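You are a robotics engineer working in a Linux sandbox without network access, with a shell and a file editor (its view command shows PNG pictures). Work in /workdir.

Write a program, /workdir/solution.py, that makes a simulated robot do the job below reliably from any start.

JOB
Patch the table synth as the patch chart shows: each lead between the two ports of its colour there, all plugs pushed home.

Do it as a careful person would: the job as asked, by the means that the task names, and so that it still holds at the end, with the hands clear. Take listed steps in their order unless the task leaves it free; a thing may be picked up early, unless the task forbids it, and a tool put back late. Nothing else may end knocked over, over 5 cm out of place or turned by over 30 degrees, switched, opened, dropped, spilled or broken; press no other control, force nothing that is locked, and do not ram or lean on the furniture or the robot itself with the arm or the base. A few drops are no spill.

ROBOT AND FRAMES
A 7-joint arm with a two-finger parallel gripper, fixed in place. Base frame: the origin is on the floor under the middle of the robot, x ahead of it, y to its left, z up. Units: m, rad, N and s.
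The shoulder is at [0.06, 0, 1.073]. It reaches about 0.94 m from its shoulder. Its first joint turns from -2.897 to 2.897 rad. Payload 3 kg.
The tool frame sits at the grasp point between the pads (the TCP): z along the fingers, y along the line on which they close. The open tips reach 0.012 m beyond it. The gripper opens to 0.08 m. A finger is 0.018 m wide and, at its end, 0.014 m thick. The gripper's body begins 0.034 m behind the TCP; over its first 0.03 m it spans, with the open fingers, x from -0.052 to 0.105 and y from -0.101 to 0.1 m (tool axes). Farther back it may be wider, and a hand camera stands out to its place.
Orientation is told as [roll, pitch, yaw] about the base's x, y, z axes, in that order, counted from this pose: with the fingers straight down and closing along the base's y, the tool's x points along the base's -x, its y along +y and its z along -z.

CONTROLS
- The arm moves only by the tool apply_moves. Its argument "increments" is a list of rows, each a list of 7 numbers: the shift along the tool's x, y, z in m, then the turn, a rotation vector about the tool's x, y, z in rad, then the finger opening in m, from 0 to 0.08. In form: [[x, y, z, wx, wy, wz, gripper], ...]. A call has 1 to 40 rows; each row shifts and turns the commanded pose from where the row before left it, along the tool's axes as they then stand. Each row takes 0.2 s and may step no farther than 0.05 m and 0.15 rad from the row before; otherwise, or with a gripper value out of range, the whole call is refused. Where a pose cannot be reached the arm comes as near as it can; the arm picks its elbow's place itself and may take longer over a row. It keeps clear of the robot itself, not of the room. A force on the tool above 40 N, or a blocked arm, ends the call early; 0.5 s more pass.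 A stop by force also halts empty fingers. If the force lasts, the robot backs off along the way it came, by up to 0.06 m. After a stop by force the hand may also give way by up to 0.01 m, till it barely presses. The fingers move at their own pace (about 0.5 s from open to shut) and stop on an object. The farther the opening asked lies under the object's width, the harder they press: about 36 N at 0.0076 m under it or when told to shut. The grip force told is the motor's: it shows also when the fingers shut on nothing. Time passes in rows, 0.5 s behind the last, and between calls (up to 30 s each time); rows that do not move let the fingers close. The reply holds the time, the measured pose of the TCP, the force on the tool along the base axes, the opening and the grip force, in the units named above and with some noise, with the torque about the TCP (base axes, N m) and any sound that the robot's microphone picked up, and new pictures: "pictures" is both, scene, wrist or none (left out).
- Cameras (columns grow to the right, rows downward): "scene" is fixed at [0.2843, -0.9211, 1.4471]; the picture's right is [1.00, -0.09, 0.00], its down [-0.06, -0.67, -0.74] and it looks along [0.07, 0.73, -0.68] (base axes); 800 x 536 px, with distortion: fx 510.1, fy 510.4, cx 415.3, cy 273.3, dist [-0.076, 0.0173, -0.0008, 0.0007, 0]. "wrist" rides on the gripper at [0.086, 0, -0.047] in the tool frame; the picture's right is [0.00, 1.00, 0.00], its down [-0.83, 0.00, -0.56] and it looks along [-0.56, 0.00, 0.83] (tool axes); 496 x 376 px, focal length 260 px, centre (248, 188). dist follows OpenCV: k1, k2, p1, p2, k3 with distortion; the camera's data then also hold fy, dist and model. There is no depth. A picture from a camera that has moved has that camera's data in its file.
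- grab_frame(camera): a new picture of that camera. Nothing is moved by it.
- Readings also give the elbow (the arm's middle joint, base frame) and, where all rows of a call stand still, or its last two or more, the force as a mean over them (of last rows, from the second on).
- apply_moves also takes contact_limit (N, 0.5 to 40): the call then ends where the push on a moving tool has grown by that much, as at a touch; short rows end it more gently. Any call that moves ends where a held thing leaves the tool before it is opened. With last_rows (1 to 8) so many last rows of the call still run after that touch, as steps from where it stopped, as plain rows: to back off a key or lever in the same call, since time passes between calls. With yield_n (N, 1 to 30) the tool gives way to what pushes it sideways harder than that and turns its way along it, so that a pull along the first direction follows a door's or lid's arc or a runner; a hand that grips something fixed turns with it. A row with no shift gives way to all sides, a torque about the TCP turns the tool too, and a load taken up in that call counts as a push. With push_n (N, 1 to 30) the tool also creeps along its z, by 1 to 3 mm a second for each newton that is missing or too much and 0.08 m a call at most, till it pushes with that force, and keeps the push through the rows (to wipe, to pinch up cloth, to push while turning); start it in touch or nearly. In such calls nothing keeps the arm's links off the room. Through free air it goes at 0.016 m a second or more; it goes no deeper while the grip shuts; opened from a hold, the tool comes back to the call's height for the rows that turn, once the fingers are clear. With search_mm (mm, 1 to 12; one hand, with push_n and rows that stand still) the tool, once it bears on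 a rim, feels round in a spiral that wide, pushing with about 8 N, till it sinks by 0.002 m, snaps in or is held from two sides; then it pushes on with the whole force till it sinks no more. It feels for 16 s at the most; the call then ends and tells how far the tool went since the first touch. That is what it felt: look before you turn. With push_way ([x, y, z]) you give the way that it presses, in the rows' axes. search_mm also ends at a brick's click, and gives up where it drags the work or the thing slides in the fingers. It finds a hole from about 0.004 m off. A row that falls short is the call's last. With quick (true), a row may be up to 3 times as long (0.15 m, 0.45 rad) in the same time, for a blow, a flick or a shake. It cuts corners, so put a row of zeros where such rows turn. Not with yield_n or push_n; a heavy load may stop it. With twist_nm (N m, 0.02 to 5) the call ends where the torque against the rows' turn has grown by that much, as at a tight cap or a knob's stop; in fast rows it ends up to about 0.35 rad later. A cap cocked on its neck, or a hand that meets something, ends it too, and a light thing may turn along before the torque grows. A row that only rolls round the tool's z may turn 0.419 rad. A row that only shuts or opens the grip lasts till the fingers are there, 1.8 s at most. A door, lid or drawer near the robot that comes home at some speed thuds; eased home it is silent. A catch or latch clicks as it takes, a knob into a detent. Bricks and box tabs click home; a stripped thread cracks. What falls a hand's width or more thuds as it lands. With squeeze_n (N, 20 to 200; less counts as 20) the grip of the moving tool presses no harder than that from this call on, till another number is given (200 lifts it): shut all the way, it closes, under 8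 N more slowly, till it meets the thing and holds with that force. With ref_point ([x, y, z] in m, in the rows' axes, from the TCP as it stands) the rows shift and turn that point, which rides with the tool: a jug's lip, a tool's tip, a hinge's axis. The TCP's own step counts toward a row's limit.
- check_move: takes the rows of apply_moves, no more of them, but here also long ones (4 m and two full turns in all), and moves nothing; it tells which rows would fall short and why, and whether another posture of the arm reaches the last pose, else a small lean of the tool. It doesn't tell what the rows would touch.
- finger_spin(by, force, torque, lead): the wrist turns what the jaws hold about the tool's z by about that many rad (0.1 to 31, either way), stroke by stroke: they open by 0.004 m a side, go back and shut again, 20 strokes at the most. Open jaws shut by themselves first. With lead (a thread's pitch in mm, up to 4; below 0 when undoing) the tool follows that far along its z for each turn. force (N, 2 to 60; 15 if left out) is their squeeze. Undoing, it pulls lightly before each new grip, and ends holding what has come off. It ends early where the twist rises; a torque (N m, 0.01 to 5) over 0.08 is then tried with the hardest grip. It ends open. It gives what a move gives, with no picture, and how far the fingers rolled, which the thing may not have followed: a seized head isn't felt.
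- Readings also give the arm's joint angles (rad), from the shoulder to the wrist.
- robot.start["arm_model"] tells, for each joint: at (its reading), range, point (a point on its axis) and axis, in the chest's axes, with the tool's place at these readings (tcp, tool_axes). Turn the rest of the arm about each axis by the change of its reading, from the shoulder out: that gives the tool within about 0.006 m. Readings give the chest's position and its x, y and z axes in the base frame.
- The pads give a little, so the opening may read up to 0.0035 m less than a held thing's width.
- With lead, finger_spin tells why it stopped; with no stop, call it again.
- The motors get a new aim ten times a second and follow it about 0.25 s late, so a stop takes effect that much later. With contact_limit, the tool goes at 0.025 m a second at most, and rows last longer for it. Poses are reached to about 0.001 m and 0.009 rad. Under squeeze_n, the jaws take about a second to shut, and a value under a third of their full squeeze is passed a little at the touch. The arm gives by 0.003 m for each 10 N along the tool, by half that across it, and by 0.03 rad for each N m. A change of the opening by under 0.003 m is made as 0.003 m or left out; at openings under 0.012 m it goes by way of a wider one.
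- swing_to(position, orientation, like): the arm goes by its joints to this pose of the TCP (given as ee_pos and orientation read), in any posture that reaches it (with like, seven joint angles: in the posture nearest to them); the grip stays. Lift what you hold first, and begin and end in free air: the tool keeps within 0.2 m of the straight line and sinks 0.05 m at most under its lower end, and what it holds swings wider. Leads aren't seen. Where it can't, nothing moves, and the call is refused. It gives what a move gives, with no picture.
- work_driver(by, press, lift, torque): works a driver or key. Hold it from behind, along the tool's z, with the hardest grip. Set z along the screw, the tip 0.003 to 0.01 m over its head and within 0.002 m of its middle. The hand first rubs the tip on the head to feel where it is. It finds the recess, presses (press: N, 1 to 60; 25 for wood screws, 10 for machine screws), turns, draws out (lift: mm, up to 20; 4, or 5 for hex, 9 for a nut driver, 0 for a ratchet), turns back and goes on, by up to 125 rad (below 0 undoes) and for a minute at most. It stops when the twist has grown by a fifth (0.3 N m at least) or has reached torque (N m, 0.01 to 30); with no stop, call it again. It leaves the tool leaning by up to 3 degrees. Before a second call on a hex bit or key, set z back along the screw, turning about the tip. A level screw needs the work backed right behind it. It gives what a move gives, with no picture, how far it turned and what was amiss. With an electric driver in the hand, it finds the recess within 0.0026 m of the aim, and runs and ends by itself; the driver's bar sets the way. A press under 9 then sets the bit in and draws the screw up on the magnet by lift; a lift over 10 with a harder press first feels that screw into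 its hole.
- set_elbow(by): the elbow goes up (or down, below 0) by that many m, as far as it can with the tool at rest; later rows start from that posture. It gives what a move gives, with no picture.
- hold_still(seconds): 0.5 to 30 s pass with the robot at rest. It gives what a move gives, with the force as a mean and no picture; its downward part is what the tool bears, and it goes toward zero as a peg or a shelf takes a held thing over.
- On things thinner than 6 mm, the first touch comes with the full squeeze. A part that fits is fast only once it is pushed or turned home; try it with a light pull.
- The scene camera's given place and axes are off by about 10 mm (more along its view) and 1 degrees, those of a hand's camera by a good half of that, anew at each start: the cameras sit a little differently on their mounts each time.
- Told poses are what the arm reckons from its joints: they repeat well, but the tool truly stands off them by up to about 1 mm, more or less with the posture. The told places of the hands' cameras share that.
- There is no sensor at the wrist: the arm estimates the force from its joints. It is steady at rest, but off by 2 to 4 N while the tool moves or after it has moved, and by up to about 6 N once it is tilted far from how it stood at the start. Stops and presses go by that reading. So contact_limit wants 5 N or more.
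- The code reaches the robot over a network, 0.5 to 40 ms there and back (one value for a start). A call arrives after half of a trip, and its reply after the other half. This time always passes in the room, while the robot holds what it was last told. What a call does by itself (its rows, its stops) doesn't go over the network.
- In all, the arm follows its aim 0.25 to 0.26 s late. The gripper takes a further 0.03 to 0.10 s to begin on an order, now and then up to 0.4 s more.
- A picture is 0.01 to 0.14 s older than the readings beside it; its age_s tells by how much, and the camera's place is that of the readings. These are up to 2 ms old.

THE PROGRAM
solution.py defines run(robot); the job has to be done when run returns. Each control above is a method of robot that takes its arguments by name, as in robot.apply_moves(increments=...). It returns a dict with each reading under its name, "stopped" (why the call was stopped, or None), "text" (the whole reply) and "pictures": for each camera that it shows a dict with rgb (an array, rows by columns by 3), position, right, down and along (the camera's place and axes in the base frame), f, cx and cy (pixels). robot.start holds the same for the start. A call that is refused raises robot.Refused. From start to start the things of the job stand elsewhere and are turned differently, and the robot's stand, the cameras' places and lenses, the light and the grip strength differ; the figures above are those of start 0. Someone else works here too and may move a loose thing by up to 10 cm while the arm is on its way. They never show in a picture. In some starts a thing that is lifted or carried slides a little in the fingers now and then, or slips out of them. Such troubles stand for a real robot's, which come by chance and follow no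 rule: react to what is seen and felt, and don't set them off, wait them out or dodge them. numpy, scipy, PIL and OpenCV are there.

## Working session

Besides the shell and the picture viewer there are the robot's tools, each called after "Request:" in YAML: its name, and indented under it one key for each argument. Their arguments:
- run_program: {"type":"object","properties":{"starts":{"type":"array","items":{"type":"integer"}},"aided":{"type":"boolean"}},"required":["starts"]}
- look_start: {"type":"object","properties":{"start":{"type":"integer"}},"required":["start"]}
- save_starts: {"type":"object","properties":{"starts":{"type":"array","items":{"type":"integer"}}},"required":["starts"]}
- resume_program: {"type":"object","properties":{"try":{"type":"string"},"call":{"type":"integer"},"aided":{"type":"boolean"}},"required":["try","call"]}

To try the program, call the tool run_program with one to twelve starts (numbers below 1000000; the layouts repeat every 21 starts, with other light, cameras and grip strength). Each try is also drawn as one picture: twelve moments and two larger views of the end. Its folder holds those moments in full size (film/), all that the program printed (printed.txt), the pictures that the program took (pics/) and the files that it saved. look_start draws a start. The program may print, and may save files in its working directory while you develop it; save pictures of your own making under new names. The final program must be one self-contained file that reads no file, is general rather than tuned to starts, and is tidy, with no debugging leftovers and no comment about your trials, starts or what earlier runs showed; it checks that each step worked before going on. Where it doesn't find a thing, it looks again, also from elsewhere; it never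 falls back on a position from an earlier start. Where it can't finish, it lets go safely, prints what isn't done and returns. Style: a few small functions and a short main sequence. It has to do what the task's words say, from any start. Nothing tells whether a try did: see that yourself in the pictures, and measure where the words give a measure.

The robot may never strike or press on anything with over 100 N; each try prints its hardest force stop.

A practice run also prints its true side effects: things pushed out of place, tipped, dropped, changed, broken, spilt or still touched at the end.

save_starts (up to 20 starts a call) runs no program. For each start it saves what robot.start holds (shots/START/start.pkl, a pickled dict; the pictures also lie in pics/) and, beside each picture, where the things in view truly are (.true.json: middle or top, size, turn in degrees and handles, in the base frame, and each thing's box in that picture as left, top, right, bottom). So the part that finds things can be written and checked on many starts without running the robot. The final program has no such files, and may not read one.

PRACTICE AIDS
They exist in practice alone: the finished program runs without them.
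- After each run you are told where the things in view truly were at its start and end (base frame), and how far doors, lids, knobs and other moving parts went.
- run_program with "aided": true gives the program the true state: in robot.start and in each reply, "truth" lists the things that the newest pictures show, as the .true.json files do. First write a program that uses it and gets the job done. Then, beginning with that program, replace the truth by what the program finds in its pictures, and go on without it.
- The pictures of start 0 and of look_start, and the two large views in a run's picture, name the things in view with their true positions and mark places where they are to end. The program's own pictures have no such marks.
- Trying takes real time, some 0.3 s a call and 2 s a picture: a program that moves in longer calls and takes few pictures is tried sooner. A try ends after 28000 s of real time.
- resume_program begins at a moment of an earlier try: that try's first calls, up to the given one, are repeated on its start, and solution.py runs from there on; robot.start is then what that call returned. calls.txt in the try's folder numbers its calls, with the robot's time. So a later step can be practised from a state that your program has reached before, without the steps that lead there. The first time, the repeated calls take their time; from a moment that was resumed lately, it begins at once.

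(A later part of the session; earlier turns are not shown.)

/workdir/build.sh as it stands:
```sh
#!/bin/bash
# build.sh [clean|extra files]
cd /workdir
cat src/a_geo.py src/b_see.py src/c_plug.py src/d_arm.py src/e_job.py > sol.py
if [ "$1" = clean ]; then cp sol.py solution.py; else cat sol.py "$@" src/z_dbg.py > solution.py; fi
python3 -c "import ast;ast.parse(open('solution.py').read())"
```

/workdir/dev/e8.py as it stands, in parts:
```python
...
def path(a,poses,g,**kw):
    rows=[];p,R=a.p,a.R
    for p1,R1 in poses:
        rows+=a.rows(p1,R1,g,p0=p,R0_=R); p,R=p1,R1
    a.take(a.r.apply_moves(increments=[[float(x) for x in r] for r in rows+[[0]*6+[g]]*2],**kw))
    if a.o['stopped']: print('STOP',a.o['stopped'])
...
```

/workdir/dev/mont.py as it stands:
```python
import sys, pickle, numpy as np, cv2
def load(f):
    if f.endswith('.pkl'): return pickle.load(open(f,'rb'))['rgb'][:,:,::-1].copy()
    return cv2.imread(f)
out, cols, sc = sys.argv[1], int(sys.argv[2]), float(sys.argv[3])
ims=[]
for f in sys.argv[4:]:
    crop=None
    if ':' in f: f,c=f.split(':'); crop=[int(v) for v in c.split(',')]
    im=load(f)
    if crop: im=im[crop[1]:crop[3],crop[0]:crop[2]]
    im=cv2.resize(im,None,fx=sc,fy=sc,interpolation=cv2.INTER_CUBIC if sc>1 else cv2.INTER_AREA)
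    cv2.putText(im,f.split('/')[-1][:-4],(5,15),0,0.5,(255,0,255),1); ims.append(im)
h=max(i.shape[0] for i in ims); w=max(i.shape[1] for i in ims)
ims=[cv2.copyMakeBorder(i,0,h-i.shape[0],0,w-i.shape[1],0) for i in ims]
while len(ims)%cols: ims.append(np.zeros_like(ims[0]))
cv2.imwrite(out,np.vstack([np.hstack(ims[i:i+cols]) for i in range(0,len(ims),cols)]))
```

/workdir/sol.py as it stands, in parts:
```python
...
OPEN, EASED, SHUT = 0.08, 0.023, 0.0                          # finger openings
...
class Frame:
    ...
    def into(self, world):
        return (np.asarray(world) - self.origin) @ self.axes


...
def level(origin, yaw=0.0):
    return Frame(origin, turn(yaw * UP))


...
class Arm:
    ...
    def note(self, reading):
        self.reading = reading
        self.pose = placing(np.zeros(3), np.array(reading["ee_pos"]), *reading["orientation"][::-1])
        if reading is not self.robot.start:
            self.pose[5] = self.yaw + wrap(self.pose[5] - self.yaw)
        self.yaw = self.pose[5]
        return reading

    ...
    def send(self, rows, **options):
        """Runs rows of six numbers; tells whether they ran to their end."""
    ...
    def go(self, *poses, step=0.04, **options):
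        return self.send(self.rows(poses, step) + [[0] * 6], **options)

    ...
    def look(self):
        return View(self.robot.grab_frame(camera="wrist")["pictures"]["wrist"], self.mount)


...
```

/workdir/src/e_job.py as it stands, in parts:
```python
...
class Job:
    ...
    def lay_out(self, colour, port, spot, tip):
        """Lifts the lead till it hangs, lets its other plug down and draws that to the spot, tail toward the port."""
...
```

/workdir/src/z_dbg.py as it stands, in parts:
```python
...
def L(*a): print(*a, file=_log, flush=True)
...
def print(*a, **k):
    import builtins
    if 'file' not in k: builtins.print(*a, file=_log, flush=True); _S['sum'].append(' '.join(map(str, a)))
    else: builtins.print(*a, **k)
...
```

```bash
cd /workdir; show(){ awk -v a="call $2 " -v n=$3 'index($0,"> patch_plug")&&index($0,a){f=1} f&&n-->0' runs/$1/log.txt | cut -c1-${4:-210}; echo; }; show 019_start0 21 16; show 019_start14 160 16; show 019_start14 253 12; show 019_start5 114 16;  show 019_start5 196 16; show 019_start9 91 30
```

```text
> patch_plug [blue] call 21 t 45.5
> pick [blue] call 21 t 45.5
BACK 0.003
> locate [blue] call 21 t 45.5
  pic 011_locate
  pic 012_locate
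> loose_plugs [blue, [V, V]] call 25 t 59.8
< loose_plugs [] cpu 0.0
> find_leads [[blue]] call 25 t 59.8
  pic 013_find_leads
  pic 014_find_leads
> loose_plugs [blue, [V, V]] call 29 t 63.2
< loose_plugs [[0.9488, [0.6089 0.0983 0.7349 4.8637 0.    ]], [0.9316, [0.5735 0.0932 0.7349 4.8675 0.    ]]] cpu 0.3
  pic 015_find_leads
  pic 016_find_leads
> loose_plugs [blue, [V, V]] call 33 t 72.4

> patch_plug [blue] call 160 t 282.7
> pick [blue] call 160 t 282.7
BACK 0.007
> locate [blue] call 160 t 282.7
  pic 037_locate
  pic 038_locate
> loose_plugs [blue, [V, V]] call 164 t 287.3
< loose_plugs [[0.9643, [0.5705 0.0209 0.7363 4.6084 0.    ]], [0.9551, [0.5347 0.0252 0.7363 4.6037 0.    ]]] cpu 0.5
< locate [[[0.5705 0.0209 0.7363 4.6084 0.    ], [0.5347 0.0252 0.7363 4.6037 0.    ]], [V, V]] cpu 0.6
> best_grasp [[[0.5705 0.0209 0.7363 4.6084 0.    ], [0.5347 0.0252 0.7363 4.6037 0.    ]], [V, V]] call 164 t 287.3
< best_grasp [[0.5347 0.0252 0.7363 4.6037 0.    ], [[ 0.5355  0.0321  0.7479 -0.1     0.35    1.9621], 0.0320, [-0.004   0.      0.0109], [0.9565 0.     0.2919], 0.0540]] cpu 0.6
  pic 039_pick
  pic 040_pick
> best_grasp [[[0.5351 0.0279 0.7363 4.5987 0.    ]], [V, V]] call 169 t 292.6
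< best_grasp [[0.5351 0.0279 0.7363 4.5987 0.    ], [[0.5358 0.0348 0.7452 0.     0.35   1.9571], 0.0320, [-0.003   0.      0.0083], [0.9394 0.     0.3429], 0.0540]] cpu 0.4
   172 {'contact_limit': 7} [0.5367, 0.0347, 0.7521] [-0.002, 0.349, 1.958] F [-0.4, -0.4, 2.4] 0.0315  stopped in row 7: the force on the tool changed by as much as was asked; th

> patch_plug [orange] call 253 t 424.3
> pick [orange] call 253 t 424.3
BACK 0.007
> locate [orange] call 253 t 424.3
  pic 054_locate
  pic 055_locate
> loose_plugs [orange, [V, V]] call 257 t 430.4
< loose_plugs [[0.9747, [0.3341 0.0507 0.7363 5.0157 0.    ]], [0.9646, [0.2996 0.0397 0.7363 5.006  0.    ]]] cpu 1.8
< locate [[[0.3341 0.0507 0.7363 5.0157 0.    ], [0.2996 0.0397 0.7363 5.006  0.    ]], [V, V]] cpu 1.9
> best_grasp [[[0.3341 0.0507 0.7363 5.0157 0.    ], [0.2996 0.0397 0.7363 5.006  0.    ]], [V, V]] call 257 t 430.4
  short row 2, 3 (row 2: the arm would meet the robot's body; short by 0.089 m and 0.192 rad; another posture of the arm reaches the last pose)
  short row 2, 3 (row 2: the arm would meet the robot's body; short by 0.09 m and 0.384 rad; another posture of the arm reaches the last pose)

> patch_plug [white] call 114 t 199.7
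> pick [white] call 114 t 199.7
BACK 0.011
> locate [white] call 114 t 199.7
  pic 025_locate
  pic 026_locate
> loose_plugs [white, [V, V]] call 118 t 208.0
< loose_plugs [[0.5979, [ 0.5134  0.2972  0.7342  1.9615 -0.3779]]] cpu 1.7
< locate [[[ 0.5134  0.2972  0.7342  1.9615 -0.3779]], [V, V]] cpu 1.7
> best_grasp [[[ 0.5134  0.2972  0.7342  1.9615 -0.3779]], [V, V]] call 118 t 208.0
< best_grasp [[ 0.5134  0.2972  0.7342  1.9615 -0.3779], [[ 0.5173  0.2877  0.7486 -0.1     0.17   -1.1801], 0.0230, [-0.0017  0.      0.0101], [0.8548 0.     0.519 ], 0.0580]] cpu 0.3
  pic 027_pick
  pic 028_pick
> best_grasp [[[0.5109 0.2922 0.736  2.0821 0.    ]], [V, V]] call 123 t 218.8
< best_grasp [[0.5109 0.2922 0.736  2.0821 0.    ], [[ 0.5162  0.2826  0.7472 -0.1     0.35   -1.0595], 0.0230, [-0.0038  0.      0.0105], [0.9399 0.     0.3414], 0.0580]] cpu 0.3
   127 {'contact_limit': 7} [0.5167, 0.2826, 0.761] [-0.1, 0.355, -1.061] F [1.0, -1.3, -0.2] 0.023  stopped in row 5: the force on the tool changed by as much as was asked; th

> patch_plug [red] call 196 t 337.9
> pick [red] call 196 t 337.9
BACK 0.011
> locate [red] call 196 t 337.9
  pic 042_locate
  pic 043_locate
> loose_plugs [red, [V, V]] call 200 t 345.8
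< loose_plugs [[0.9767, [0.1287 0.6461 0.736  5.3723 0.    ]], [0.9695, [0.1049 0.6283 0.736  5.3338 0.    ]]] cpu 1.5
< locate [[[0.1287 0.6461 0.736  5.3723 0.    ], [0.1049 0.6283 0.736  5.3338 0.    ]], [V, V]] cpu 1.6
> best_grasp [[[0.1287 0.6461 0.736  5.3723 0.    ], [0.1049 0.6283 0.736  5.3338 0.    ]], [V, V]] call 200 t 345.8
< best_grasp [[0.1049 0.6283 0.736  5.3338 0.    ], [[0.0985 0.6372 0.7449 0.     0.35   2.1922], 0.0230, [-0.003   0.      0.0083], [0.9394 0.     0.3429], 0.0580]] cpu 0.3
  pic 044_pick
  pic 045_pick
> best_grasp [[[0.1047 0.6298 0.736  5.3479 0.    ]], [V, V]] call 205 t 350.9
< best_grasp [[0.1047 0.6298 0.736  5.3479 0.    ], [[0.0982 0.6386 0.7439 0.     0.17   2.2063], 0.0230, [-0.0013  0.      0.0077], [ 0.9856 -0.      0.1692], 0.0580]] cpu 0.3
   208 {'contact_limit': 7} [0.0979, 0.6394, 0.756] [0.003, 0.169, 2.204] F [0.1, -1.3, -0.2] 0.023  stopped in row 6: the force on the tool changed by as much as was asked; th

> patch_plug [yellow] call 91 t 162.6
> pick [yellow] call 91 t 162.6
BACK 0.011
> locate [yellow] call 91 t 162.6
  pic 024_locate
  pic 025_locate
> loose_plugs [yellow, [V, V]] call 95 t 167.1
< loose_plugs [[0.8692, [ 0.4402 -0.1555  0.7363  1.1782  0.    ]], [0.8354, [ 0.4068 -0.1428  0.7363  1.224   0.    ]]] cpu 1.7
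< locate [[[ 0.4402 -0.1555  0.7363  1.1782  0.    ], [ 0.4068 -0.1428  0.7363  1.224   0.    ]], [V, V]] cpu 1.8
> best_grasp [[[ 0.4402 -0.1555  0.7363  1.1782  0.    ], [ 0.4068 -0.1428  0.7363  1.224   0.    ]], [V, V]] call 95 t 167.1
< best_grasp [[ 0.4402 -0.1555  0.7363  1.1782  0.    ], [[ 0.436  -0.1656  0.7451  0.      0.35   -1.9634], 0.0230, [-0.003  -0.      0.0083], [0.9394 0.     0.3429], 0.0580]] cpu 0.3
  pic 026_pick
  pic 027_pick
> best_grasp [[[ 0.4392 -0.1582  0.7363  1.1981  0.    ]], [V, V]] call 100 t 172.2
< best_grasp [[ 0.4392 -0.1582  0.7363  1.1981  0.    ], [[ 0.4352 -0.1684  0.7451  0.      0.35   -1.9435], 0.0230, [-0.003   0.      0.0083], [0.9394 0.     0.3429], 0.0580]] cpu 0.3
< pick [[-0.003   0.      0.0083], [0.9394 0.     0.3429], 0.0580] cpu 2.5
> stand_up [[-0.003   0.      0.0083], [0.9394 0.     0.3429], 0.0580] call 105 t 179.5
< stand_up [-0.006   0.      0.0663] cpu 0.1
> lay_out [yellow, [2, 0], [ 0.5216 -0.1468  0.7293], [-0.006   0.      0.0663]] call 110 t 193.6
  pic 028_lay_out
> measure_tip [[2, 0], [-0.006   0.      0.0663], -1.6400] call 113 t 204.7
! measure_tip: the arm falls short of a pose
! patch_plug: the arm falls short of a pose
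yellow: the arm falls short of a pose
> let_go [yellow] call 117 t 207.7
   120 {'contact_limit': 6} [0.5323, -0.1022, 0.7967] [-0.002, -0.002, -1.634] F [-1.0, 1.5, 1.0] 0.0127  stopped in row 3: the force on the tool changed by as much as was asked; th
> patch_plug [yellow] call 122 t 217.6
> pick [yellow] call 122 t 217.6
BACK 0.003
> locate [yellow] call 122 t 217.6
```

```bash
cd /workdir; cat > dev/show.sh <<'E'
awk -v a="call $2 " -v n=$3 'index($0,"> patch_plug")&&index($0,a){f=1} f&&n-->0' runs/$1/log.txt | grep -v "^> best_grasp\|^> loose_plugs\|^< locate" | cut -c1-${4:-190}
E
chmod +x dev/show.sh; cd runs; python3 ../dev/mont.py ../v/a.png 4 0.9 019_start0/011*.pkl 019_start0/012*.pkl 019_start14/040*.pkl 019_start5/028*.pkl 019_start5/045*.pkl 019_start5/053*.pkl 019_start5/054*.pkl 019_start5/055*.pkl 019_start9/036*.pkl 019_start9/037*.pkl 019_start9/*end.pkl 019_start0/*end.pkl
```

```text
(no output)
```

View /workdir/v/a.png

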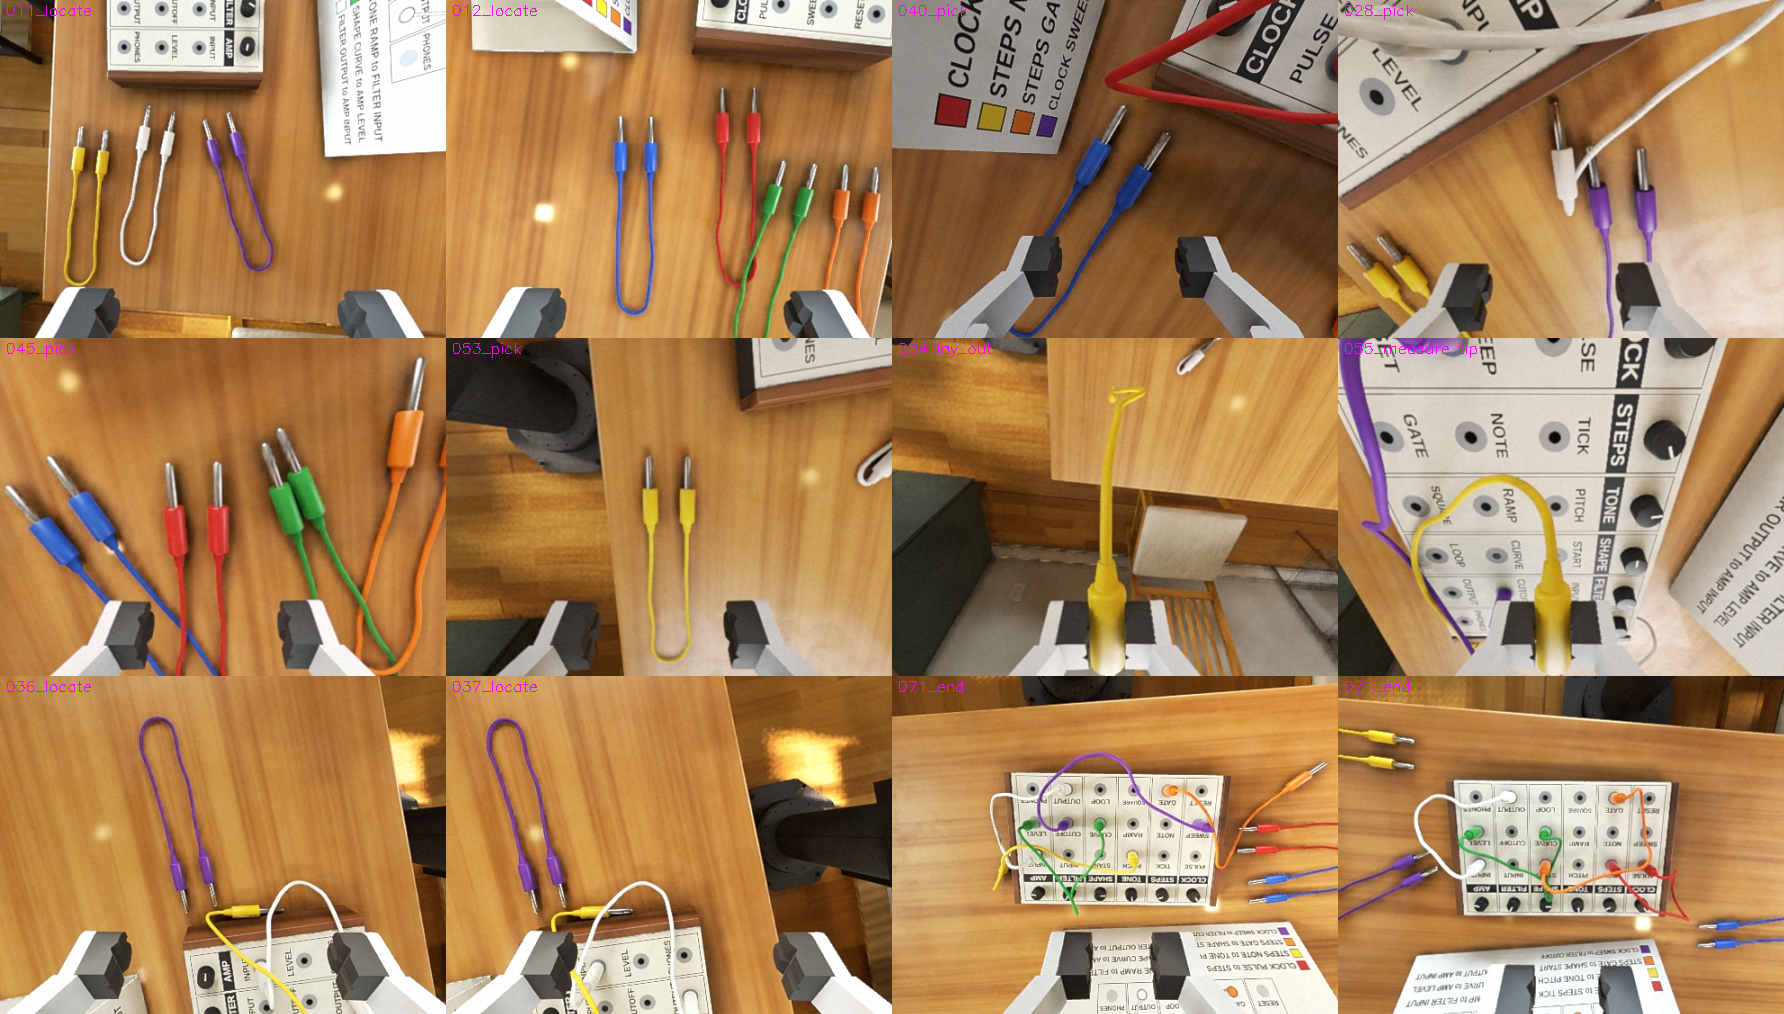

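```bash
cd /workdir; python3 - <<'E'
import pickle,glob,numpy as np
np.set_printoptions(precision=3,suppress=True)
for f in sorted(glob.glob('runs/019_start0/0[01]*.pkl'))[8:18]:
    p=pickle.load(open(f,'rb')); print(f[-22:],p['pose'])
E
sed -n 20,26p runs/019_start0/calls.txt | cut -c1-200; grep -n "above\|STOP\|stopped" runs/019_start0/log.txt | grep -v contact_limit | cut -c1-200; dev/show.sh 019_start5 226 26;  dev/show.sh 019_start5 21 42 | tail -28; dev/show.sh 019_start5 74 24 | grep "best_gr\|lay_out\|stand_up"; sed -n 111,119p runs/019_start9/calls.txt | cut -c1-200
```

```text
rt0/009_find_leads.pkl [ 0.417 -0.521  1.003  0.004  0.55  -1.503]
rt0/010_find_leads.pkl [ 0.532 -0.513  1.002  0.003  0.548 -1.502]
_start0/011_locate.pkl [ 0.53  -0.512  1.01  -0.005  0.548 -1.508]
_start0/012_locate.pkl [0.541 0.145 0.943 0.002 0.552 1.723]
rt0/013_find_leads.pkl [ 0.495  0.121  1.002 -0.007  0.553  1.637]
rt0/014_find_leads.pkl [ 0.376  0.114  1.003 -0.003  0.544  1.637]
rt0/015_find_leads.pkl [ 0.415 -0.522  1.004 -0.007  0.548 -1.509]
rt0/016_find_leads.pkl [ 0.535 -0.512  1.002  0.003  0.546 -1.503]
_start0/017_locate.pkl [ 0.535 -0.511  1.004  0.002  0.55  -1.503]
_start0/018_locate.pkl [0.543 0.144 0.943 0.    0.548 1.721]
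20 45.5 s apply_moves
21 45.5 s grab_frame
22 53.5 s apply_moves
23 53.6 s grab_frame
24 59.8 s apply_moves
25 59.8 s grab_frame
26 61.4 s apply_moves
> patch_plug [yellow] call 226 t 375.9
> pick [yellow] call 226 t 375.9
BACK 0.007
> locate [yellow] call 226 t 375.9
  pic 050_locate
  pic 051_locate
< loose_plugs [[0.8185, [0.3946 0.112  0.736  2.3064 0.    ]], [0.7859, [0.4076 0.1183 0.8011 2.3228 0.0052]]] cpu 1.3
< best_grasp [[0.4076 0.1183 0.8011 2.3228 0.0052], [[ 0.4124  0.1131  0.8099  0.      0.35   -0.8188], 0.0230, [-0.003   0.      0.0083], [0.9411 0.     0.338 ], 0.0540]] cpu 0.4
  pic 052_pick
  pic 053_pick
< best_grasp [[0.3987 0.1063 0.736  5.3712 0.    ], [[0.3944 0.1119 0.7449 0.     0.35   2.2296], 0.0230, [-0.003   0.      0.0083], [0.9394 0.     0.3429], 0.0540]] cpu 0.3
< pick [[-0.003   0.      0.0083], [0.9394 0.     0.3429], 0.0540] cpu 2.2
> stand_up [[-0.003   0.      0.0083], [0.9394 0.     0.3429], 0.0540] call 241 t 402.6
< stand_up [-0.006   0.      0.0623] cpu 0.1
> lay_out [yellow, [2, 0], [0.4688 0.1733 0.729 ], [-0.006   0.      0.0623]] call 246 t 419.8
  pic 054_lay_out
   truth in hand yellow plug [-0.013  -0.      0.0037] 110
> measure_tip [[2, 0], [-0.006   0.      0.0623], -0.6580] call 249 t 430.5
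  pic 055_measure_tip
   truth in hand yellow plug [-0.0125  0.      0.0043] 111
  pic 056_measure_tip
   truth in hand yellow plug [-0.013  -0.0002  0.0036] 110
< best_grasp [[0.4941 0.2049 0.736  2.6372 0.    ], [[ 0.4967  0.2035  0.7449  0.      0.35   -0.5043], 0.0230, [-0.003   0.      0.0083], [0.9394 0.     0.3429], 0.0500]] cpu 0.3
< pick [[-0.003   0.      0.0083], [0.9394 0.     0.3429], 0.0500] cpu 2.5
> stand_up [[-0.003   0.      0.0083], [0.9394 0.     0.3429], 0.0500] call 38 t 69.1
< stand_up [-0.006   0.      0.0583] cpu 0.1
> lay_out [white, [5, 0], [0.5947 0.0924 0.729 ], [-0.006   0.      0.0583]] call 43 t 81.2
  pic 015_lay_out
> measure_tip [[5, 0], [-0.006   0.      0.0583], -0.6670] call 46 t 92.6
  pic 016_measure_tip
  pic 017_measure_tip
< find_pin [0.613836, -0.0006, 0.0368, 0.0668] cpu 0.0
< measure_tip [-0.006  -0.0006  0.0668] cpu 0.2
> enter [[5, 0], [-0.006  -0.0006  0.0668], -0.6670] call 50 t 95.2
   52 {'contact_limit': 6} [0.4325, 0.3517, 0.8339] [0.002, 0.003, -0.667] F [0.9, -0.2, 0.3] 0.0132  stopped in row 6: the force on the tool changed by as much as was asked; th
> push_home [[5, 0]] call 52 t 98.1
   53 {'push_n': 29, 'yield_n': 1} [0.4338, 0.3501, 0.8282] [0.009, -0.001, -0.668] F [0.7, -4.2, 23.1] 0.0135  None
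   54 {'push_n': 29, 'yield_n': 1} [0.4342, 0.3494, 0.8246] [0.018, 0.004, -0.667] F [1.4, 0.7, 22.2] 0.0138  None
   55 {'push_n': 29, 'yield_n': 1} [0.4342, 0.3495, 0.8187] [0.019, 0.005, -0.667] F [1.6, 1.0, 21.5] 0.0138  None
   56 {'push_n': 29, 'yield_n': 1} [0.4345, 0.3501, 0.8167] [0.005, -0.002, -0.665] F [0.0, -0.1, 28.6] 0.0138  None
   57 {'push_n': 29, 'yield_n': 1} [0.4347, 0.3498, 0.8155] [0.003, -0.002, -0.665] F [-0.2, 0.1, 27.1] 0.0138  None
   58 {'push_n': 15} [0.4333, 0.3502, 0.8154] [0.005, -0.009, -0.667] F [6.1, -0.4, 14.5] 0.0138  None
   59 {'push_n': 29, 'yield_n': 1} [0.4345, 0.351, 0.8148] [-0.012, 0.007, -0.665] F [-1.0, -0.8, 28.9] 0.0138  None
   60 {'push_n': 15} [0.4368, 0.3486, 0.815] [-0.012, 0.016, -0.663] F [-2.5, 5.7, 14.9] 0.0138  None
   61 {'push_n': 29, 'yield_n': 1} [0.4372, 0.3493, 0.8149] [-0.025, 0.003, -0.663] F [-0.2, 1.4, 28.8] 0.0138  None
   62 {'push_n': 15} [0.436, 0.3503, 0.8147] [-0.033, -0.005, -0.665] F [4.1, -2.0, 14.2] 0.0138  None
   63 {'push_n': 29, 'yield_n': 1} [0.4366, 0.3504, 0.8148] [-0.035, 0.009, -0.663] F [0.6, 0.4, 26.7] 0.0138  None
   64 {'push_n': 15} [0.4344, 0.3475, 0.8146] [-0.028, 0.012, -0.663] F [2.9, 3.7, 14.7] 0.0138  None
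   65 {'push_n': 29, 'yield_n': 1} [0.4348, 0.3479, 0.8145] [-0.036, 0.014, -0.661] F [3.2, 1.7, 27.4] 0.0138  None
   66 {'push_n': 15} [0.432, 0.3503, 0.8146] [-0.043, 0.007, -0.665] F [7.3, -2.4, 15.5] 0.0138  None
< best_grasp [[0.5149 0.0727 0.736  3.8215 0.    ], [[0.5203 0.0771 0.7449 0.     0.35   0.6799], 0.0230, [-0.003  -0.      0.0083], [0.9394 0.     0.3429], 0.0540]] cpu 0.3
< best_grasp [[0.5163 0.073  0.736  3.8312 0.    ], [[0.5217 0.0774 0.7449 0.     0.35   0.6896], 0.0230, [-0.003   0.      0.0083], [0.9394 0.     0.3429], 0.0540]] cpu 0.2
> stand_up [[-0.003   0.      0.0083], [0.9394 0.     0.3429], 0.0540] call 90 t 155.8
< stand_up [-0.006   0.      0.0623] cpu 0.1
> lay_out [white, [5, 0], [0.5946 0.0927 0.729 ], [-0.006   0.      0.0623]] call 95 t 170.3
  pic 022_lay_out
111 197.9 s apply_moves
112 198.0 s grab_frame
113 204.7 s apply_moves
114 205.6 s apply_moves
115 206.3 s apply_moves
116 207.0 s apply_moves
117 207.7 s apply_moves
118 209.1 s apply_moves
119 213.0 s apply_moves
```

```bash
cd /workdir; grep -h "< find_pin" runs/019_*/log.txt | awk '{print $3,$4,$5,$6}' | tr -d '[],' | awk '{printf "%.2f %s %s %s | ", $1,$2,$3,$4}'; echo; python3 - <<'E'
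import pickle,glob,numpy as np
np.set_printoptions(precision=3,suppress=True)
for f in sorted(glob.glob('runs/019_*/*lay_out.pkl')):
    p=pickle.load(open(f,'rb')); print(f[9:],p['colour'],p['pose'],[np.array(t['centre'])-p['pose'][:3] for t in p['truth'] if t['name']==p['colour']+' plug'])
E
cd runs; python3 ../dev/mont.py ../v/a.png 4 0.9 019_start5/01[5679]*.pkl 019_start5/02[2356]*.pkl
```

```text
0.67 0.0001 0.0383 0.0653 | 0.62 0.0004 0.0413 0.0693 | 0.57 0.0009 0.0323 0.0608 | 0.65 -0.0001 0.0293 0.0618 | 0.53 -0.0004 0.0388 0.0683 | 0.66 0.0004 0.0343 0.0663 | 0.63 0.0004 0.0383 0.0648 | 0.50 0.0004 0.0418 0.0653 | 0.59 -0.0004 0.0303 0.0613 | 0.64 -0.0001 0.0358 0.0683 | 0.66 -0.0004 0.0438 0.0728 | 0.62 -0.0001 0.0323 0.0623 | 0.65 0.0014 0.0393 0.0718 | 0.42 -0.0004 0.0348 0.0618 | 0.37 -0.0006 0.0348 0.0618 | 0.61 -0.0006 0.0368 0.0668 | 0.49 -0.0001 0.0393 0.0648 | 0.71 -0.0004 0.0323 0.0613 | 0.68 -0.0004 0.0333 0.0658 | 0.79 -0.0034 0.0423 0.0748 | 0.49 -0.0001 0.0348 0.0603 | 0.57 0.0009 0.0403 0.0658 | 0.70 0.0006 0.0328 0.0628 | 0.65 0.0006 0.0373 0.0648 | 0.71 0.0009 0.0313 0.0633 | 0.55 -0.0001 0.0363 0.0648 | 0.55 -0.0001 0.0393 0.0648 | 0.67 0.0011 0.0338 0.0618 | 
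start0/023_lay_out.pkl red [ 0.511  0.258  1.207 -0.002  0.002  1.639] [array([-0.001,  0.005, -0.027]), array([-0.007,  0.029, -0.323])]
start0/036_lay_out.pkl green [0.458 0.113 1.208 0.    0.    1.642] []
start0/049_lay_out.pkl orange [0.452 0.198 1.208 0.005 0.    1.639] [array([-0.099,  0.022, -0.315]), array([-0.001,  0.006, -0.031])]
start0/062_lay_out.pkl white [ 0.403 -0.64   1.195 -0.003  0.003 -1.506] []
start14/015_lay_out.pkl green [ 0.403  0.106  1.21  -0.002 -0.002  1.606] []
start14/028_lay_out.pkl red [0.426 0.246 1.211 0.    0.    1.606] [array([ 0.   ,  0.006, -0.03 ]), array([ 0.004,  0.038, -0.325])]
start14/045_lay_out.pkl blue [0.435 0.155 1.209 0.003 0.    1.607] [array([-0.002,  0.005, -0.037]), array([ 0.005,  0.024, -0.334])]
start14/062_lay_out.pkl purple [ 0.556 -0.555  1.154 -0.002  0.002 -1.534] [array([ 0.001, -0.007, -0.024]), array([-0.039, -0.044, -0.32 ])]
start5/015_lay_out.pkl white [ 0.615  0.057  1.208  0.002  0.003 -0.669] []
start5/022_lay_out.pkl white [ 0.616  0.062  1.21  -0.003  0.002 -0.674] []
start5/033_lay_out.pkl purple [ 0.679  0.201  1.208  0.002  0.002 -0.66 ] [array([ 0.009, -0.019, -0.324]), array([ 0.004, -0.004, -0.022])]
start5/054_lay_out.pkl yellow [ 0.489  0.137  1.209  0.     0.002 -0.658] [array([ 0.01 , -0.008, -0.004]), array([-0.026,  0.021, -0.386])]
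start9/015_lay_out.pkl white [ 0.502 -0.329  1.209  0.    -0.003 -1.644] []
start9/028_lay_out.pkl yellow [ 0.512 -0.184  1.21   0.002 -0.007 -1.646] [array([-0.024, -0.014, -0.328]), array([-0.001, -0.005, -0.03 ])]
start9/033_lay_out.pkl yellow [ 0.511 -0.187  1.209  0.002  0.    -1.649] [array([-0.   , -0.007, -0.026]), array([ 0.03 , -0.04 , -0.308])]
start9/042_lay_out.pkl purple [ 0.506 -0.286  1.21   0.    -0.005 -1.648] [array([-0.003, -0.011, -0.328]), array([-0.   , -0.004, -0.028])]
start9/055_lay_out.pkl green [ 0.514  0.44   1.21   0.002 -0.005  1.496] []
start9/068_lay_out.pkl orange [0.491 0.543 1.208 0.005 0.007 1.491] [array([-0.005,  0.032, -0.317]), array([ 0.001,  0.006, -0.025])]
```

View /workdir/v/a.png

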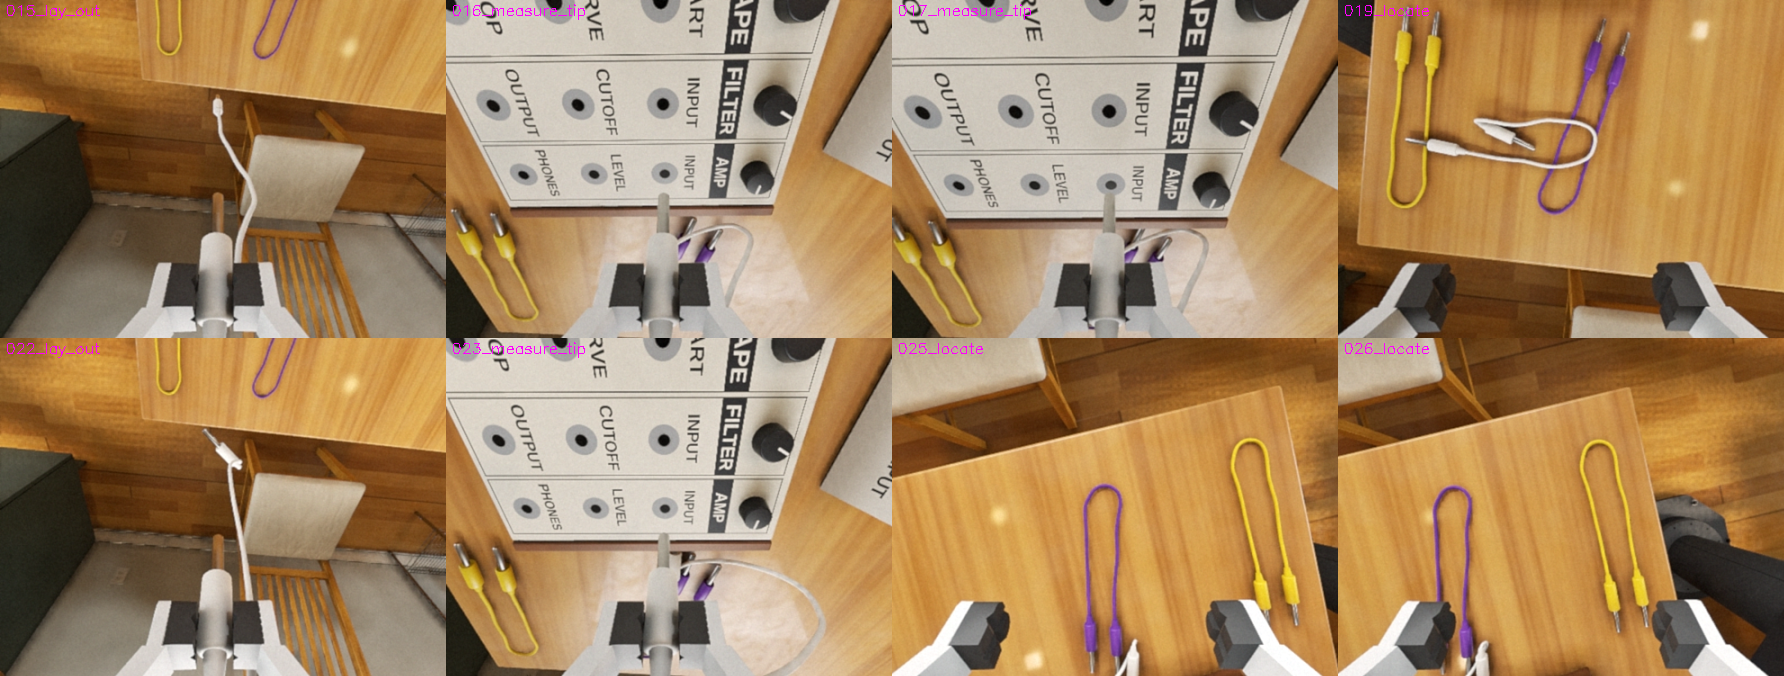

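```bash
cd /workdir; cat > dev/e13.py <<'E'

def run(robot):
    job = Job(robot); arm = job.arm; arm.opening = SHUT
    def show(tag): r = arm.reading; L(tag, r['clock'], r['ee_pos'], r['orientation'], r['force'], r['gripper_width'], r['grasp_force'], r.get('heard', ''), r['stopped'])
    show('start'); L(arm.reading['joint angles'])
    if arm.pose[0] > 0.5:
        goal = np.r_[0.589, 0.140, 0.87, 0, 0, -1.64]
        arm.go(goal); L(arm.reading['text'])
        arm.note(robot.set_elbow(by=0.1)); L(arm.reading['joint angles'], arm.reading['elbow'])
        arm.go(goal); show('again'); L(arm.reading['joint angles'])
        for d in (-0.2, -0.4, -0.6):
            arm.go(goal + [0, 0, 0.05, 0, 0, d]); show(d); L(arm.reading['joint angles'])
        return
    arm.look()
    for _ in range(2): arm.send([[0] * 6] * 5, push_n=10, yield_n=1); show('push10')
    arm.look()
    arm.send([[0] * 6] * 10, push_n=16, search_mm=4); L(arm.reading['text']); arm.look()
    for _ in range(3):
        arm.send([[0] * 6] * 5, push_n=29, yield_n=1); show('push')
        if 'snap' in str(arm.reading.get('heard')): break
E
./build.sh dev/e13.py
```

```text
(no output)
```

Request:
resume_program:
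  try: "019_start5"
  call: 52
  aided: true

```text
start 5: the program ran to its end; ended at 123 s after 10 calls; force stops 1, the hardest at 64 N; side effects: synth white lead b is still touched; picture: runs/020_start5/film.png
truly, at the start (base frame, m): red lead middle [0.051, 0.727, 0.734]; red plug middle [0.111, 0.621, 0.737], turned 162.0 degrees; red plug middle [0.135, 0.639, 0.737], turned -86.0 degrees; yellow lead middle [0.483, 0.042, 0.733]; yellow plug middle [0.386, 0.118, 0.737], turned -145.0 degrees; yellow plug middle [0.413, 0.143, 0.737], turned 92.0 degrees; orange lead middle [-0.035, 0.592, 0.734]; orange plug middle [0.019, 0.481, 0.737], turned 35.0 degrees; orange plug middle [0.048, 0.502, 0.737], turned 36.0 degrees; purple lead middle [0.62, 0.194, 0.734]; purple plug middle [0.54, 0.291, 0.737], turned -145.0 degrees; purple plug middle [0.57, 0.302, 0.737], turned -147.0 degrees; blue lead middle [0.087, 0.734, 0.734]; blue plug middle [0.19, 0.667, 0.737], turned -117.0 degrees; blue plug middle [0.204, 0.7, 0.737], turned -114.0 degrees; green lead middle [-0.025, 0.634, 0.734]
truly, at the end (base frame, m): red lead middle [0.051, 0.727, 0.734]; red plug middle [0.111, 0.621, 0.737], turned 162.0 degrees; red plug middle [0.135, 0.639, 0.737], turned -86.0 degrees; yellow lead middle [0.483, 0.042, 0.733]; yellow plug middle [0.386, 0.118, 0.737], turned -145.0 degrees; yellow plug middle [0.413, 0.143, 0.737], turned 92.0 degrees; orange lead middle [-0.035, 0.592, 0.734]; orange plug middle [0.019, 0.481, 0.737], turned 35.0 degrees; orange plug middle [0.048, 0.502, 0.737], turned 36.0 degrees; blue lead middle [0.087, 0.734, 0.734]; blue plug middle [0.19, 0.667, 0.737], turned -117.0 degrees; blue plug middle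 [0.204, 0.7, 0.737], turned -114.0 degrees; green lead middle [-0.025, 0.634, 0.734]; green plug middle [0.08, 0.568, 0.737], turned 64.0 degrees; green plug middle [0.084, 0.584, 0.737], turned 63.0 degrees; white lead middle [0.538, 0.31, 0.751]
```

Request:
resume_program:
  try: "019_start9"
  call: 114
  aided: true

```text
start 9: the program ran to its end; ended at 210 s after 7 calls; force stops 0; side effects: synth yellow lead b is still touched; picture: runs/021_start9/film.png
truly, at the start (base frame, m): red lead middle [0.589, 0.48, 0.733]; red plug middle [0.569, 0.359, 0.737], turned 15.0 degrees; red plug middle [0.605, 0.358, 0.737], turned 13.0 degrees; yellow lead middle [0.385, -0.255, 0.733]; yellow plug middle [0.409, -0.134, 0.737], turned -1.0 degrees; yellow plug middle [0.443, -0.146, 0.737], turned -8.0 degrees; orange lead middle [0.422, 0.48, 0.733]; orange plug middle [0.418, 0.358, 0.737], turned 176.0 degrees; orange plug middle [0.454, 0.362, 0.737], turned 152.0 degrees; purple lead middle [0.635, -0.222, 0.733]; purple plug middle [0.616, -0.101, 0.737], turned 173.0 degrees; purple plug middle [0.652, -0.101, 0.737], turned 50.0 degrees; blue lead middle [0.666, 0.503, 0.733]; blue plug middle [0.659, 0.38, 0.737], turned 22.0 degrees; blue plug middle [0.695, 0.383, 0.737], turned 172.0 degrees; green lead middle [0.53, 0.526, 0.733]
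truly, at the end (base frame, m): red lead middle [0.589, 0.48, 0.733]; red plug middle [0.569, 0.359, 0.737], turned 15.0 degrees; red plug middle [0.605, 0.358, 0.737], turned 13.0 degrees; yellow lead middle [0.613, 0.049, 0.827]; yellow plug middle [0.571, -0.104, 0.748], turned 155.0 degrees; yellow plug middle [0.587, 0.133, 0.859], turned -89.0 degrees; orange plug middle [0.418, 0.358, 0.737], turned 176.0 degrees; orange plug middle [0.454, 0.362, 0.737], turned 152.0 degrees; purple lead middle [0.635, -0.222, 0.733]; purple plug middle [0.616, -0.101, 0.737], turned 177.0 degrees; purple plug middle [0.652, -0.101, 0.737], turned 50.0 degrees; blue lead middle [0.666, 0.503, 0.733]; blue plug middle [0.659, 0.38, 0.737], turned 22.0 degrees; blue plug middle [0.695, 0.383, 0.737], turned 172.0 degrees; green lead middle [0.53, 0.526, 0.733]; green plug middle [0.5, 0.407, 0.737], turned 1.0 degrees
```

```bash
cd /workdir; grep -v "^  *[0-9]* {" runs/020_start5/log.txt | cut -c1-330;  grep -v "^  *[0-9]* {" runs/021_start9/log.txt | cut -c1-330; cd runs;  python3 ../dev/mont.py ../v/a.png 4 1.8 020_start5/00[1234]*.pkl:150,120,350,376 2>&1 | tail -1 || true; python3 ../dev/mont.py ../v/a.png 4 1.8 $(for f in 020_start5/00[1234]*.pkl; do echo $f:150,120,350,376; done)
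```

```text
start 98.1 [0.4325, 0.3516, 0.8338] [0.002, 0.003, -0.667] [0.9, -0.2, 0.3] 0.0132 17.8  stopped in row 6: the force on the tool changed by as much as was asked; the commanded pose now lies on the row's line, as far along as the tool got
[0.819, 0.321, -0.058, 2.354, 0.049, 0.464, 1.388]
  pic 001_
push10 99.7 [0.4329, 0.3517, 0.8336] [0.0, 0.003, -0.668] [2.2, -0.2, 8.3] 0.0132 17.9  None
push10 101.2 [0.4329, 0.3517, 0.8336] [0.0, 0.003, -0.668] [1.5, -0.6, 10.9] 0.0132 17.2  None
  pic 002_
clock: 118.0
ee_pos: [0.4328, 0.3564, 0.8304]
orientation: [-0.009, 0.009, -0.666]
force: [-2.9, -2.6, 8.7]
mean force: [0.44, -1.24, 8.01]
moment: [-0.09, 0.2, 0.14]
gripper_width: 0.0135
grasp_force: 17.7
joint angles: [0.817, 0.34, -0.051, 2.334, 0.051, 0.48, 1.391]
elbow: [0.188, 0.131, 1.343]
joints allow a turn about the tool's z of: [1.396, -5.76]
the tool went since the first touch: [-0.0003, 0.0046, -0.0034]
chest position: [-0.0001, -0.0002, 1.073]
chest axes: [[1.0, 0.0, 0.0001], [0.0, 1.0, 0.0001], [-0.0001, -0.0001, 1.0]]
  pic 003_
push 119.6 [0.4361, 0.3539, 0.8212] [0.009, -0.004, -0.663] [4.1, -1.6, 17.2] 0.0135 18.1  None
push 121.1 [0.4371, 0.3497, 0.7975] [0.003, -0.002, -0.663] [1.0, -2.7, 3.6] 0.0132 17.6  None
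push 122.6 [0.4374, 0.3493, 0.7868] [0.005, -0.005, -0.663] [0.1, -2.0, 2.7] 0.0132 16.8  stopped in row 5: the force on the tool passed its limit at 64 N (the readings are from after the stop); the commanded pose is now the measured one
  pic 004_end
start 205.6 [0.5901, 0.1498, 0.9026] [0.0, 0.012, -1.64] [-1.6, 1.1, -0.4] 0.0127 30.6  None
[2.857, -0.297, -2.585, 2.213, -0.227, 0.682, 2.07]
clock: 206.3
ee_pos: [0.589, 0.1422, 0.8814]
orientation: [-0.005, 0.017, -1.63]
force: [-1.1, 1.4, 0.3]
moment: [-0.16, -0.11, -0.05]
gripper_width: 0.0127
grasp_force: 30.8
joint angles: [2.845, -0.339, -2.594, 2.227, -0.262, 0.639, 2.07]
elbow: [0.2361, -0.0091, 1.3479]
out of reach, approached as far as the arm can: row 1 (row 1: joint 1, 7 at its end (1 is at the shoulder); short by 0.012 m and 0.017 rad)
joints allow a turn about the tool's z of: [0.0, -6.283]
chest position: [0.0001, 0.0, 1.0731]
chest axes: [[1.0, 0.0, 0.0], [0.0, 1.0, 0.0], [0.0, 0.0, 1.0]]
[2.845, -0.339, -2.594, 2.227, -0.262, 0.641, 2.07] [0.2361, -0.0091, 1.3479]
again 207.8 [0.5893, 0.1399, 0.8787] [-0.005, 0.017, -1.632] [-1.1, 1.3, -0.2] 0.0127 30.6  None
[2.843, -0.346, -2.595, 2.227, -0.269, 0.634, 2.07]
-0.2 208.6 [0.5893, 0.1388, 0.884] [-0.01, 0.014, -1.656] [-1.8, 1.1, 0.3] 0.0127 30.8  None
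[2.84, -0.333, -2.592, 2.224, -0.258, 0.651, 2.086]
-0.4 209.3 [0.5882, 0.1378, 0.8869] [-0.009, 0.026, -1.674] [-0.9, 1.3, -0.8] 0.0127 30.5  None
[2.826, -0.323, -2.583, 2.232, -0.236, 0.646, 2.084]
-0.6 210.0 [0.5882, 0.1364, 0.8889] [-0.014, 0.033, -1.691] [1.1, 1.5, 0.2] 0.0127 30.6  None
[2.855, -0.311, -2.615, 2.234, -0.197, 0.649, 2.068]
  pic 001_end
FileNotFoundError: [Errno 2] No such file or directory: '020_start5/00[1234]*.pkl'
```

View /workdir/v/a.png

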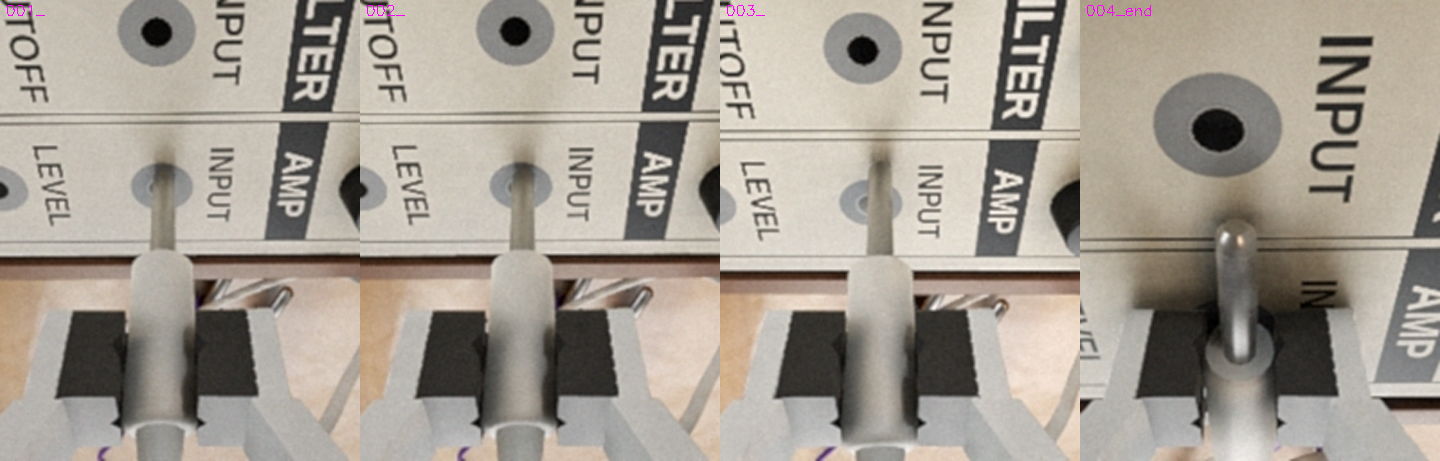

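```bash
cd /workdir; python3 - <<'E'
import pickle,glob,numpy as np,sys
sys.path.insert(0,'.')
from sol import *
np.set_printoptions(precision=4,suppress=True)
for s in (5,0,9,14):
    last=None
    for f in sorted(glob.glob(f'runs/019_start{s}/0*.pkl'))[4:]:
        p=pickle.load(open(f,'rb')); v=np.r_[p['panel'][0],p['panel'][1]]
        if last is None: P=level(*p['panel']); print(s,'mount',p['mount'],v,end=' ')
        elif abs(v-last).max()>0.0007: print(f[-19:-16] if 'meas' in f else f.split('/')[-1][:3],(P.into(v[:3])[:2]*1000).round(1),end=' ')
        else: continue
        last=v
    print()
E
dev/show.sh 019_start5 21 19 | tail -8; grep -c . runs/019_start5/calls.txt; ls runs/019_start5/film
```

```text
5 mount [ 0.0016 -0.0027  0.0046  0.0024  0.0012  0.0068] [0.3124 0.3835 0.774  0.9056] 
0 mount [-0.0037 -0.0081  0.0151  0.0016 -0.0007 -0.0112] [ 0.4262 -0.2021  0.7729  0.0669] 025 [0.3 0.7] 044 [-0.4  0.5] 052 [0.3 0.4] 057 [-0.5  0.5] 
9 mount [-0.0033 -0.0008  0.0054 -0.0132 -0.002  -0.0073] [ 0.54    0.1255  0.7743 -0.0785] 044 [-0.1 -0.6] 063 [-0.7 -0.1] 
14 mount [-0.0011  0.0047 -0.0034 -0.0026 -0.0128  0.0015] [ 0.4306 -0.2088  0.7743  0.0357] 
< best_grasp [[0.4918 0.2069 0.736  2.6347 0.    ], [[ 0.4945  0.2054  0.7449  0.      0.35   -0.5069], 0.0230, [-0.003   0.      0.0083], [0.9394 0.     0.3429], 0.0500]] cpu 0.3
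  pic 013_pick
  pic 014_pick
< best_grasp [[0.4941 0.2049 0.736  2.6372 0.    ], [[ 0.4967  0.2035  0.7449  0.      0.35   -0.5043], 0.0230, [-0.003   0.      0.0083], [0.9394 0.     0.3429], 0.0500]] cpu 0.3
< pick [[-0.003   0.      0.0083], [0.9394 0.     0.3429], 0.0500] cpu 2.5
> stand_up [[-0.003   0.      0.0083], [0.9394 0.     0.3429], 0.0500] call 38 t 69.1
< stand_up [-0.006   0.      0.0583] cpu 0.1
> lay_out [white, [5, 0], [0.5947 0.0924 0.729 ], [-0.006   0.      0.0583]] call 43 t 81.2
383
00_0s.png
01_27s.png
02_63s.png
03_93s.png
04_117s.png
05_146s.png
06_206s.png
07_257s.png
08_329s.png
09_411s.png
10_507s.png
11_624s.png
```

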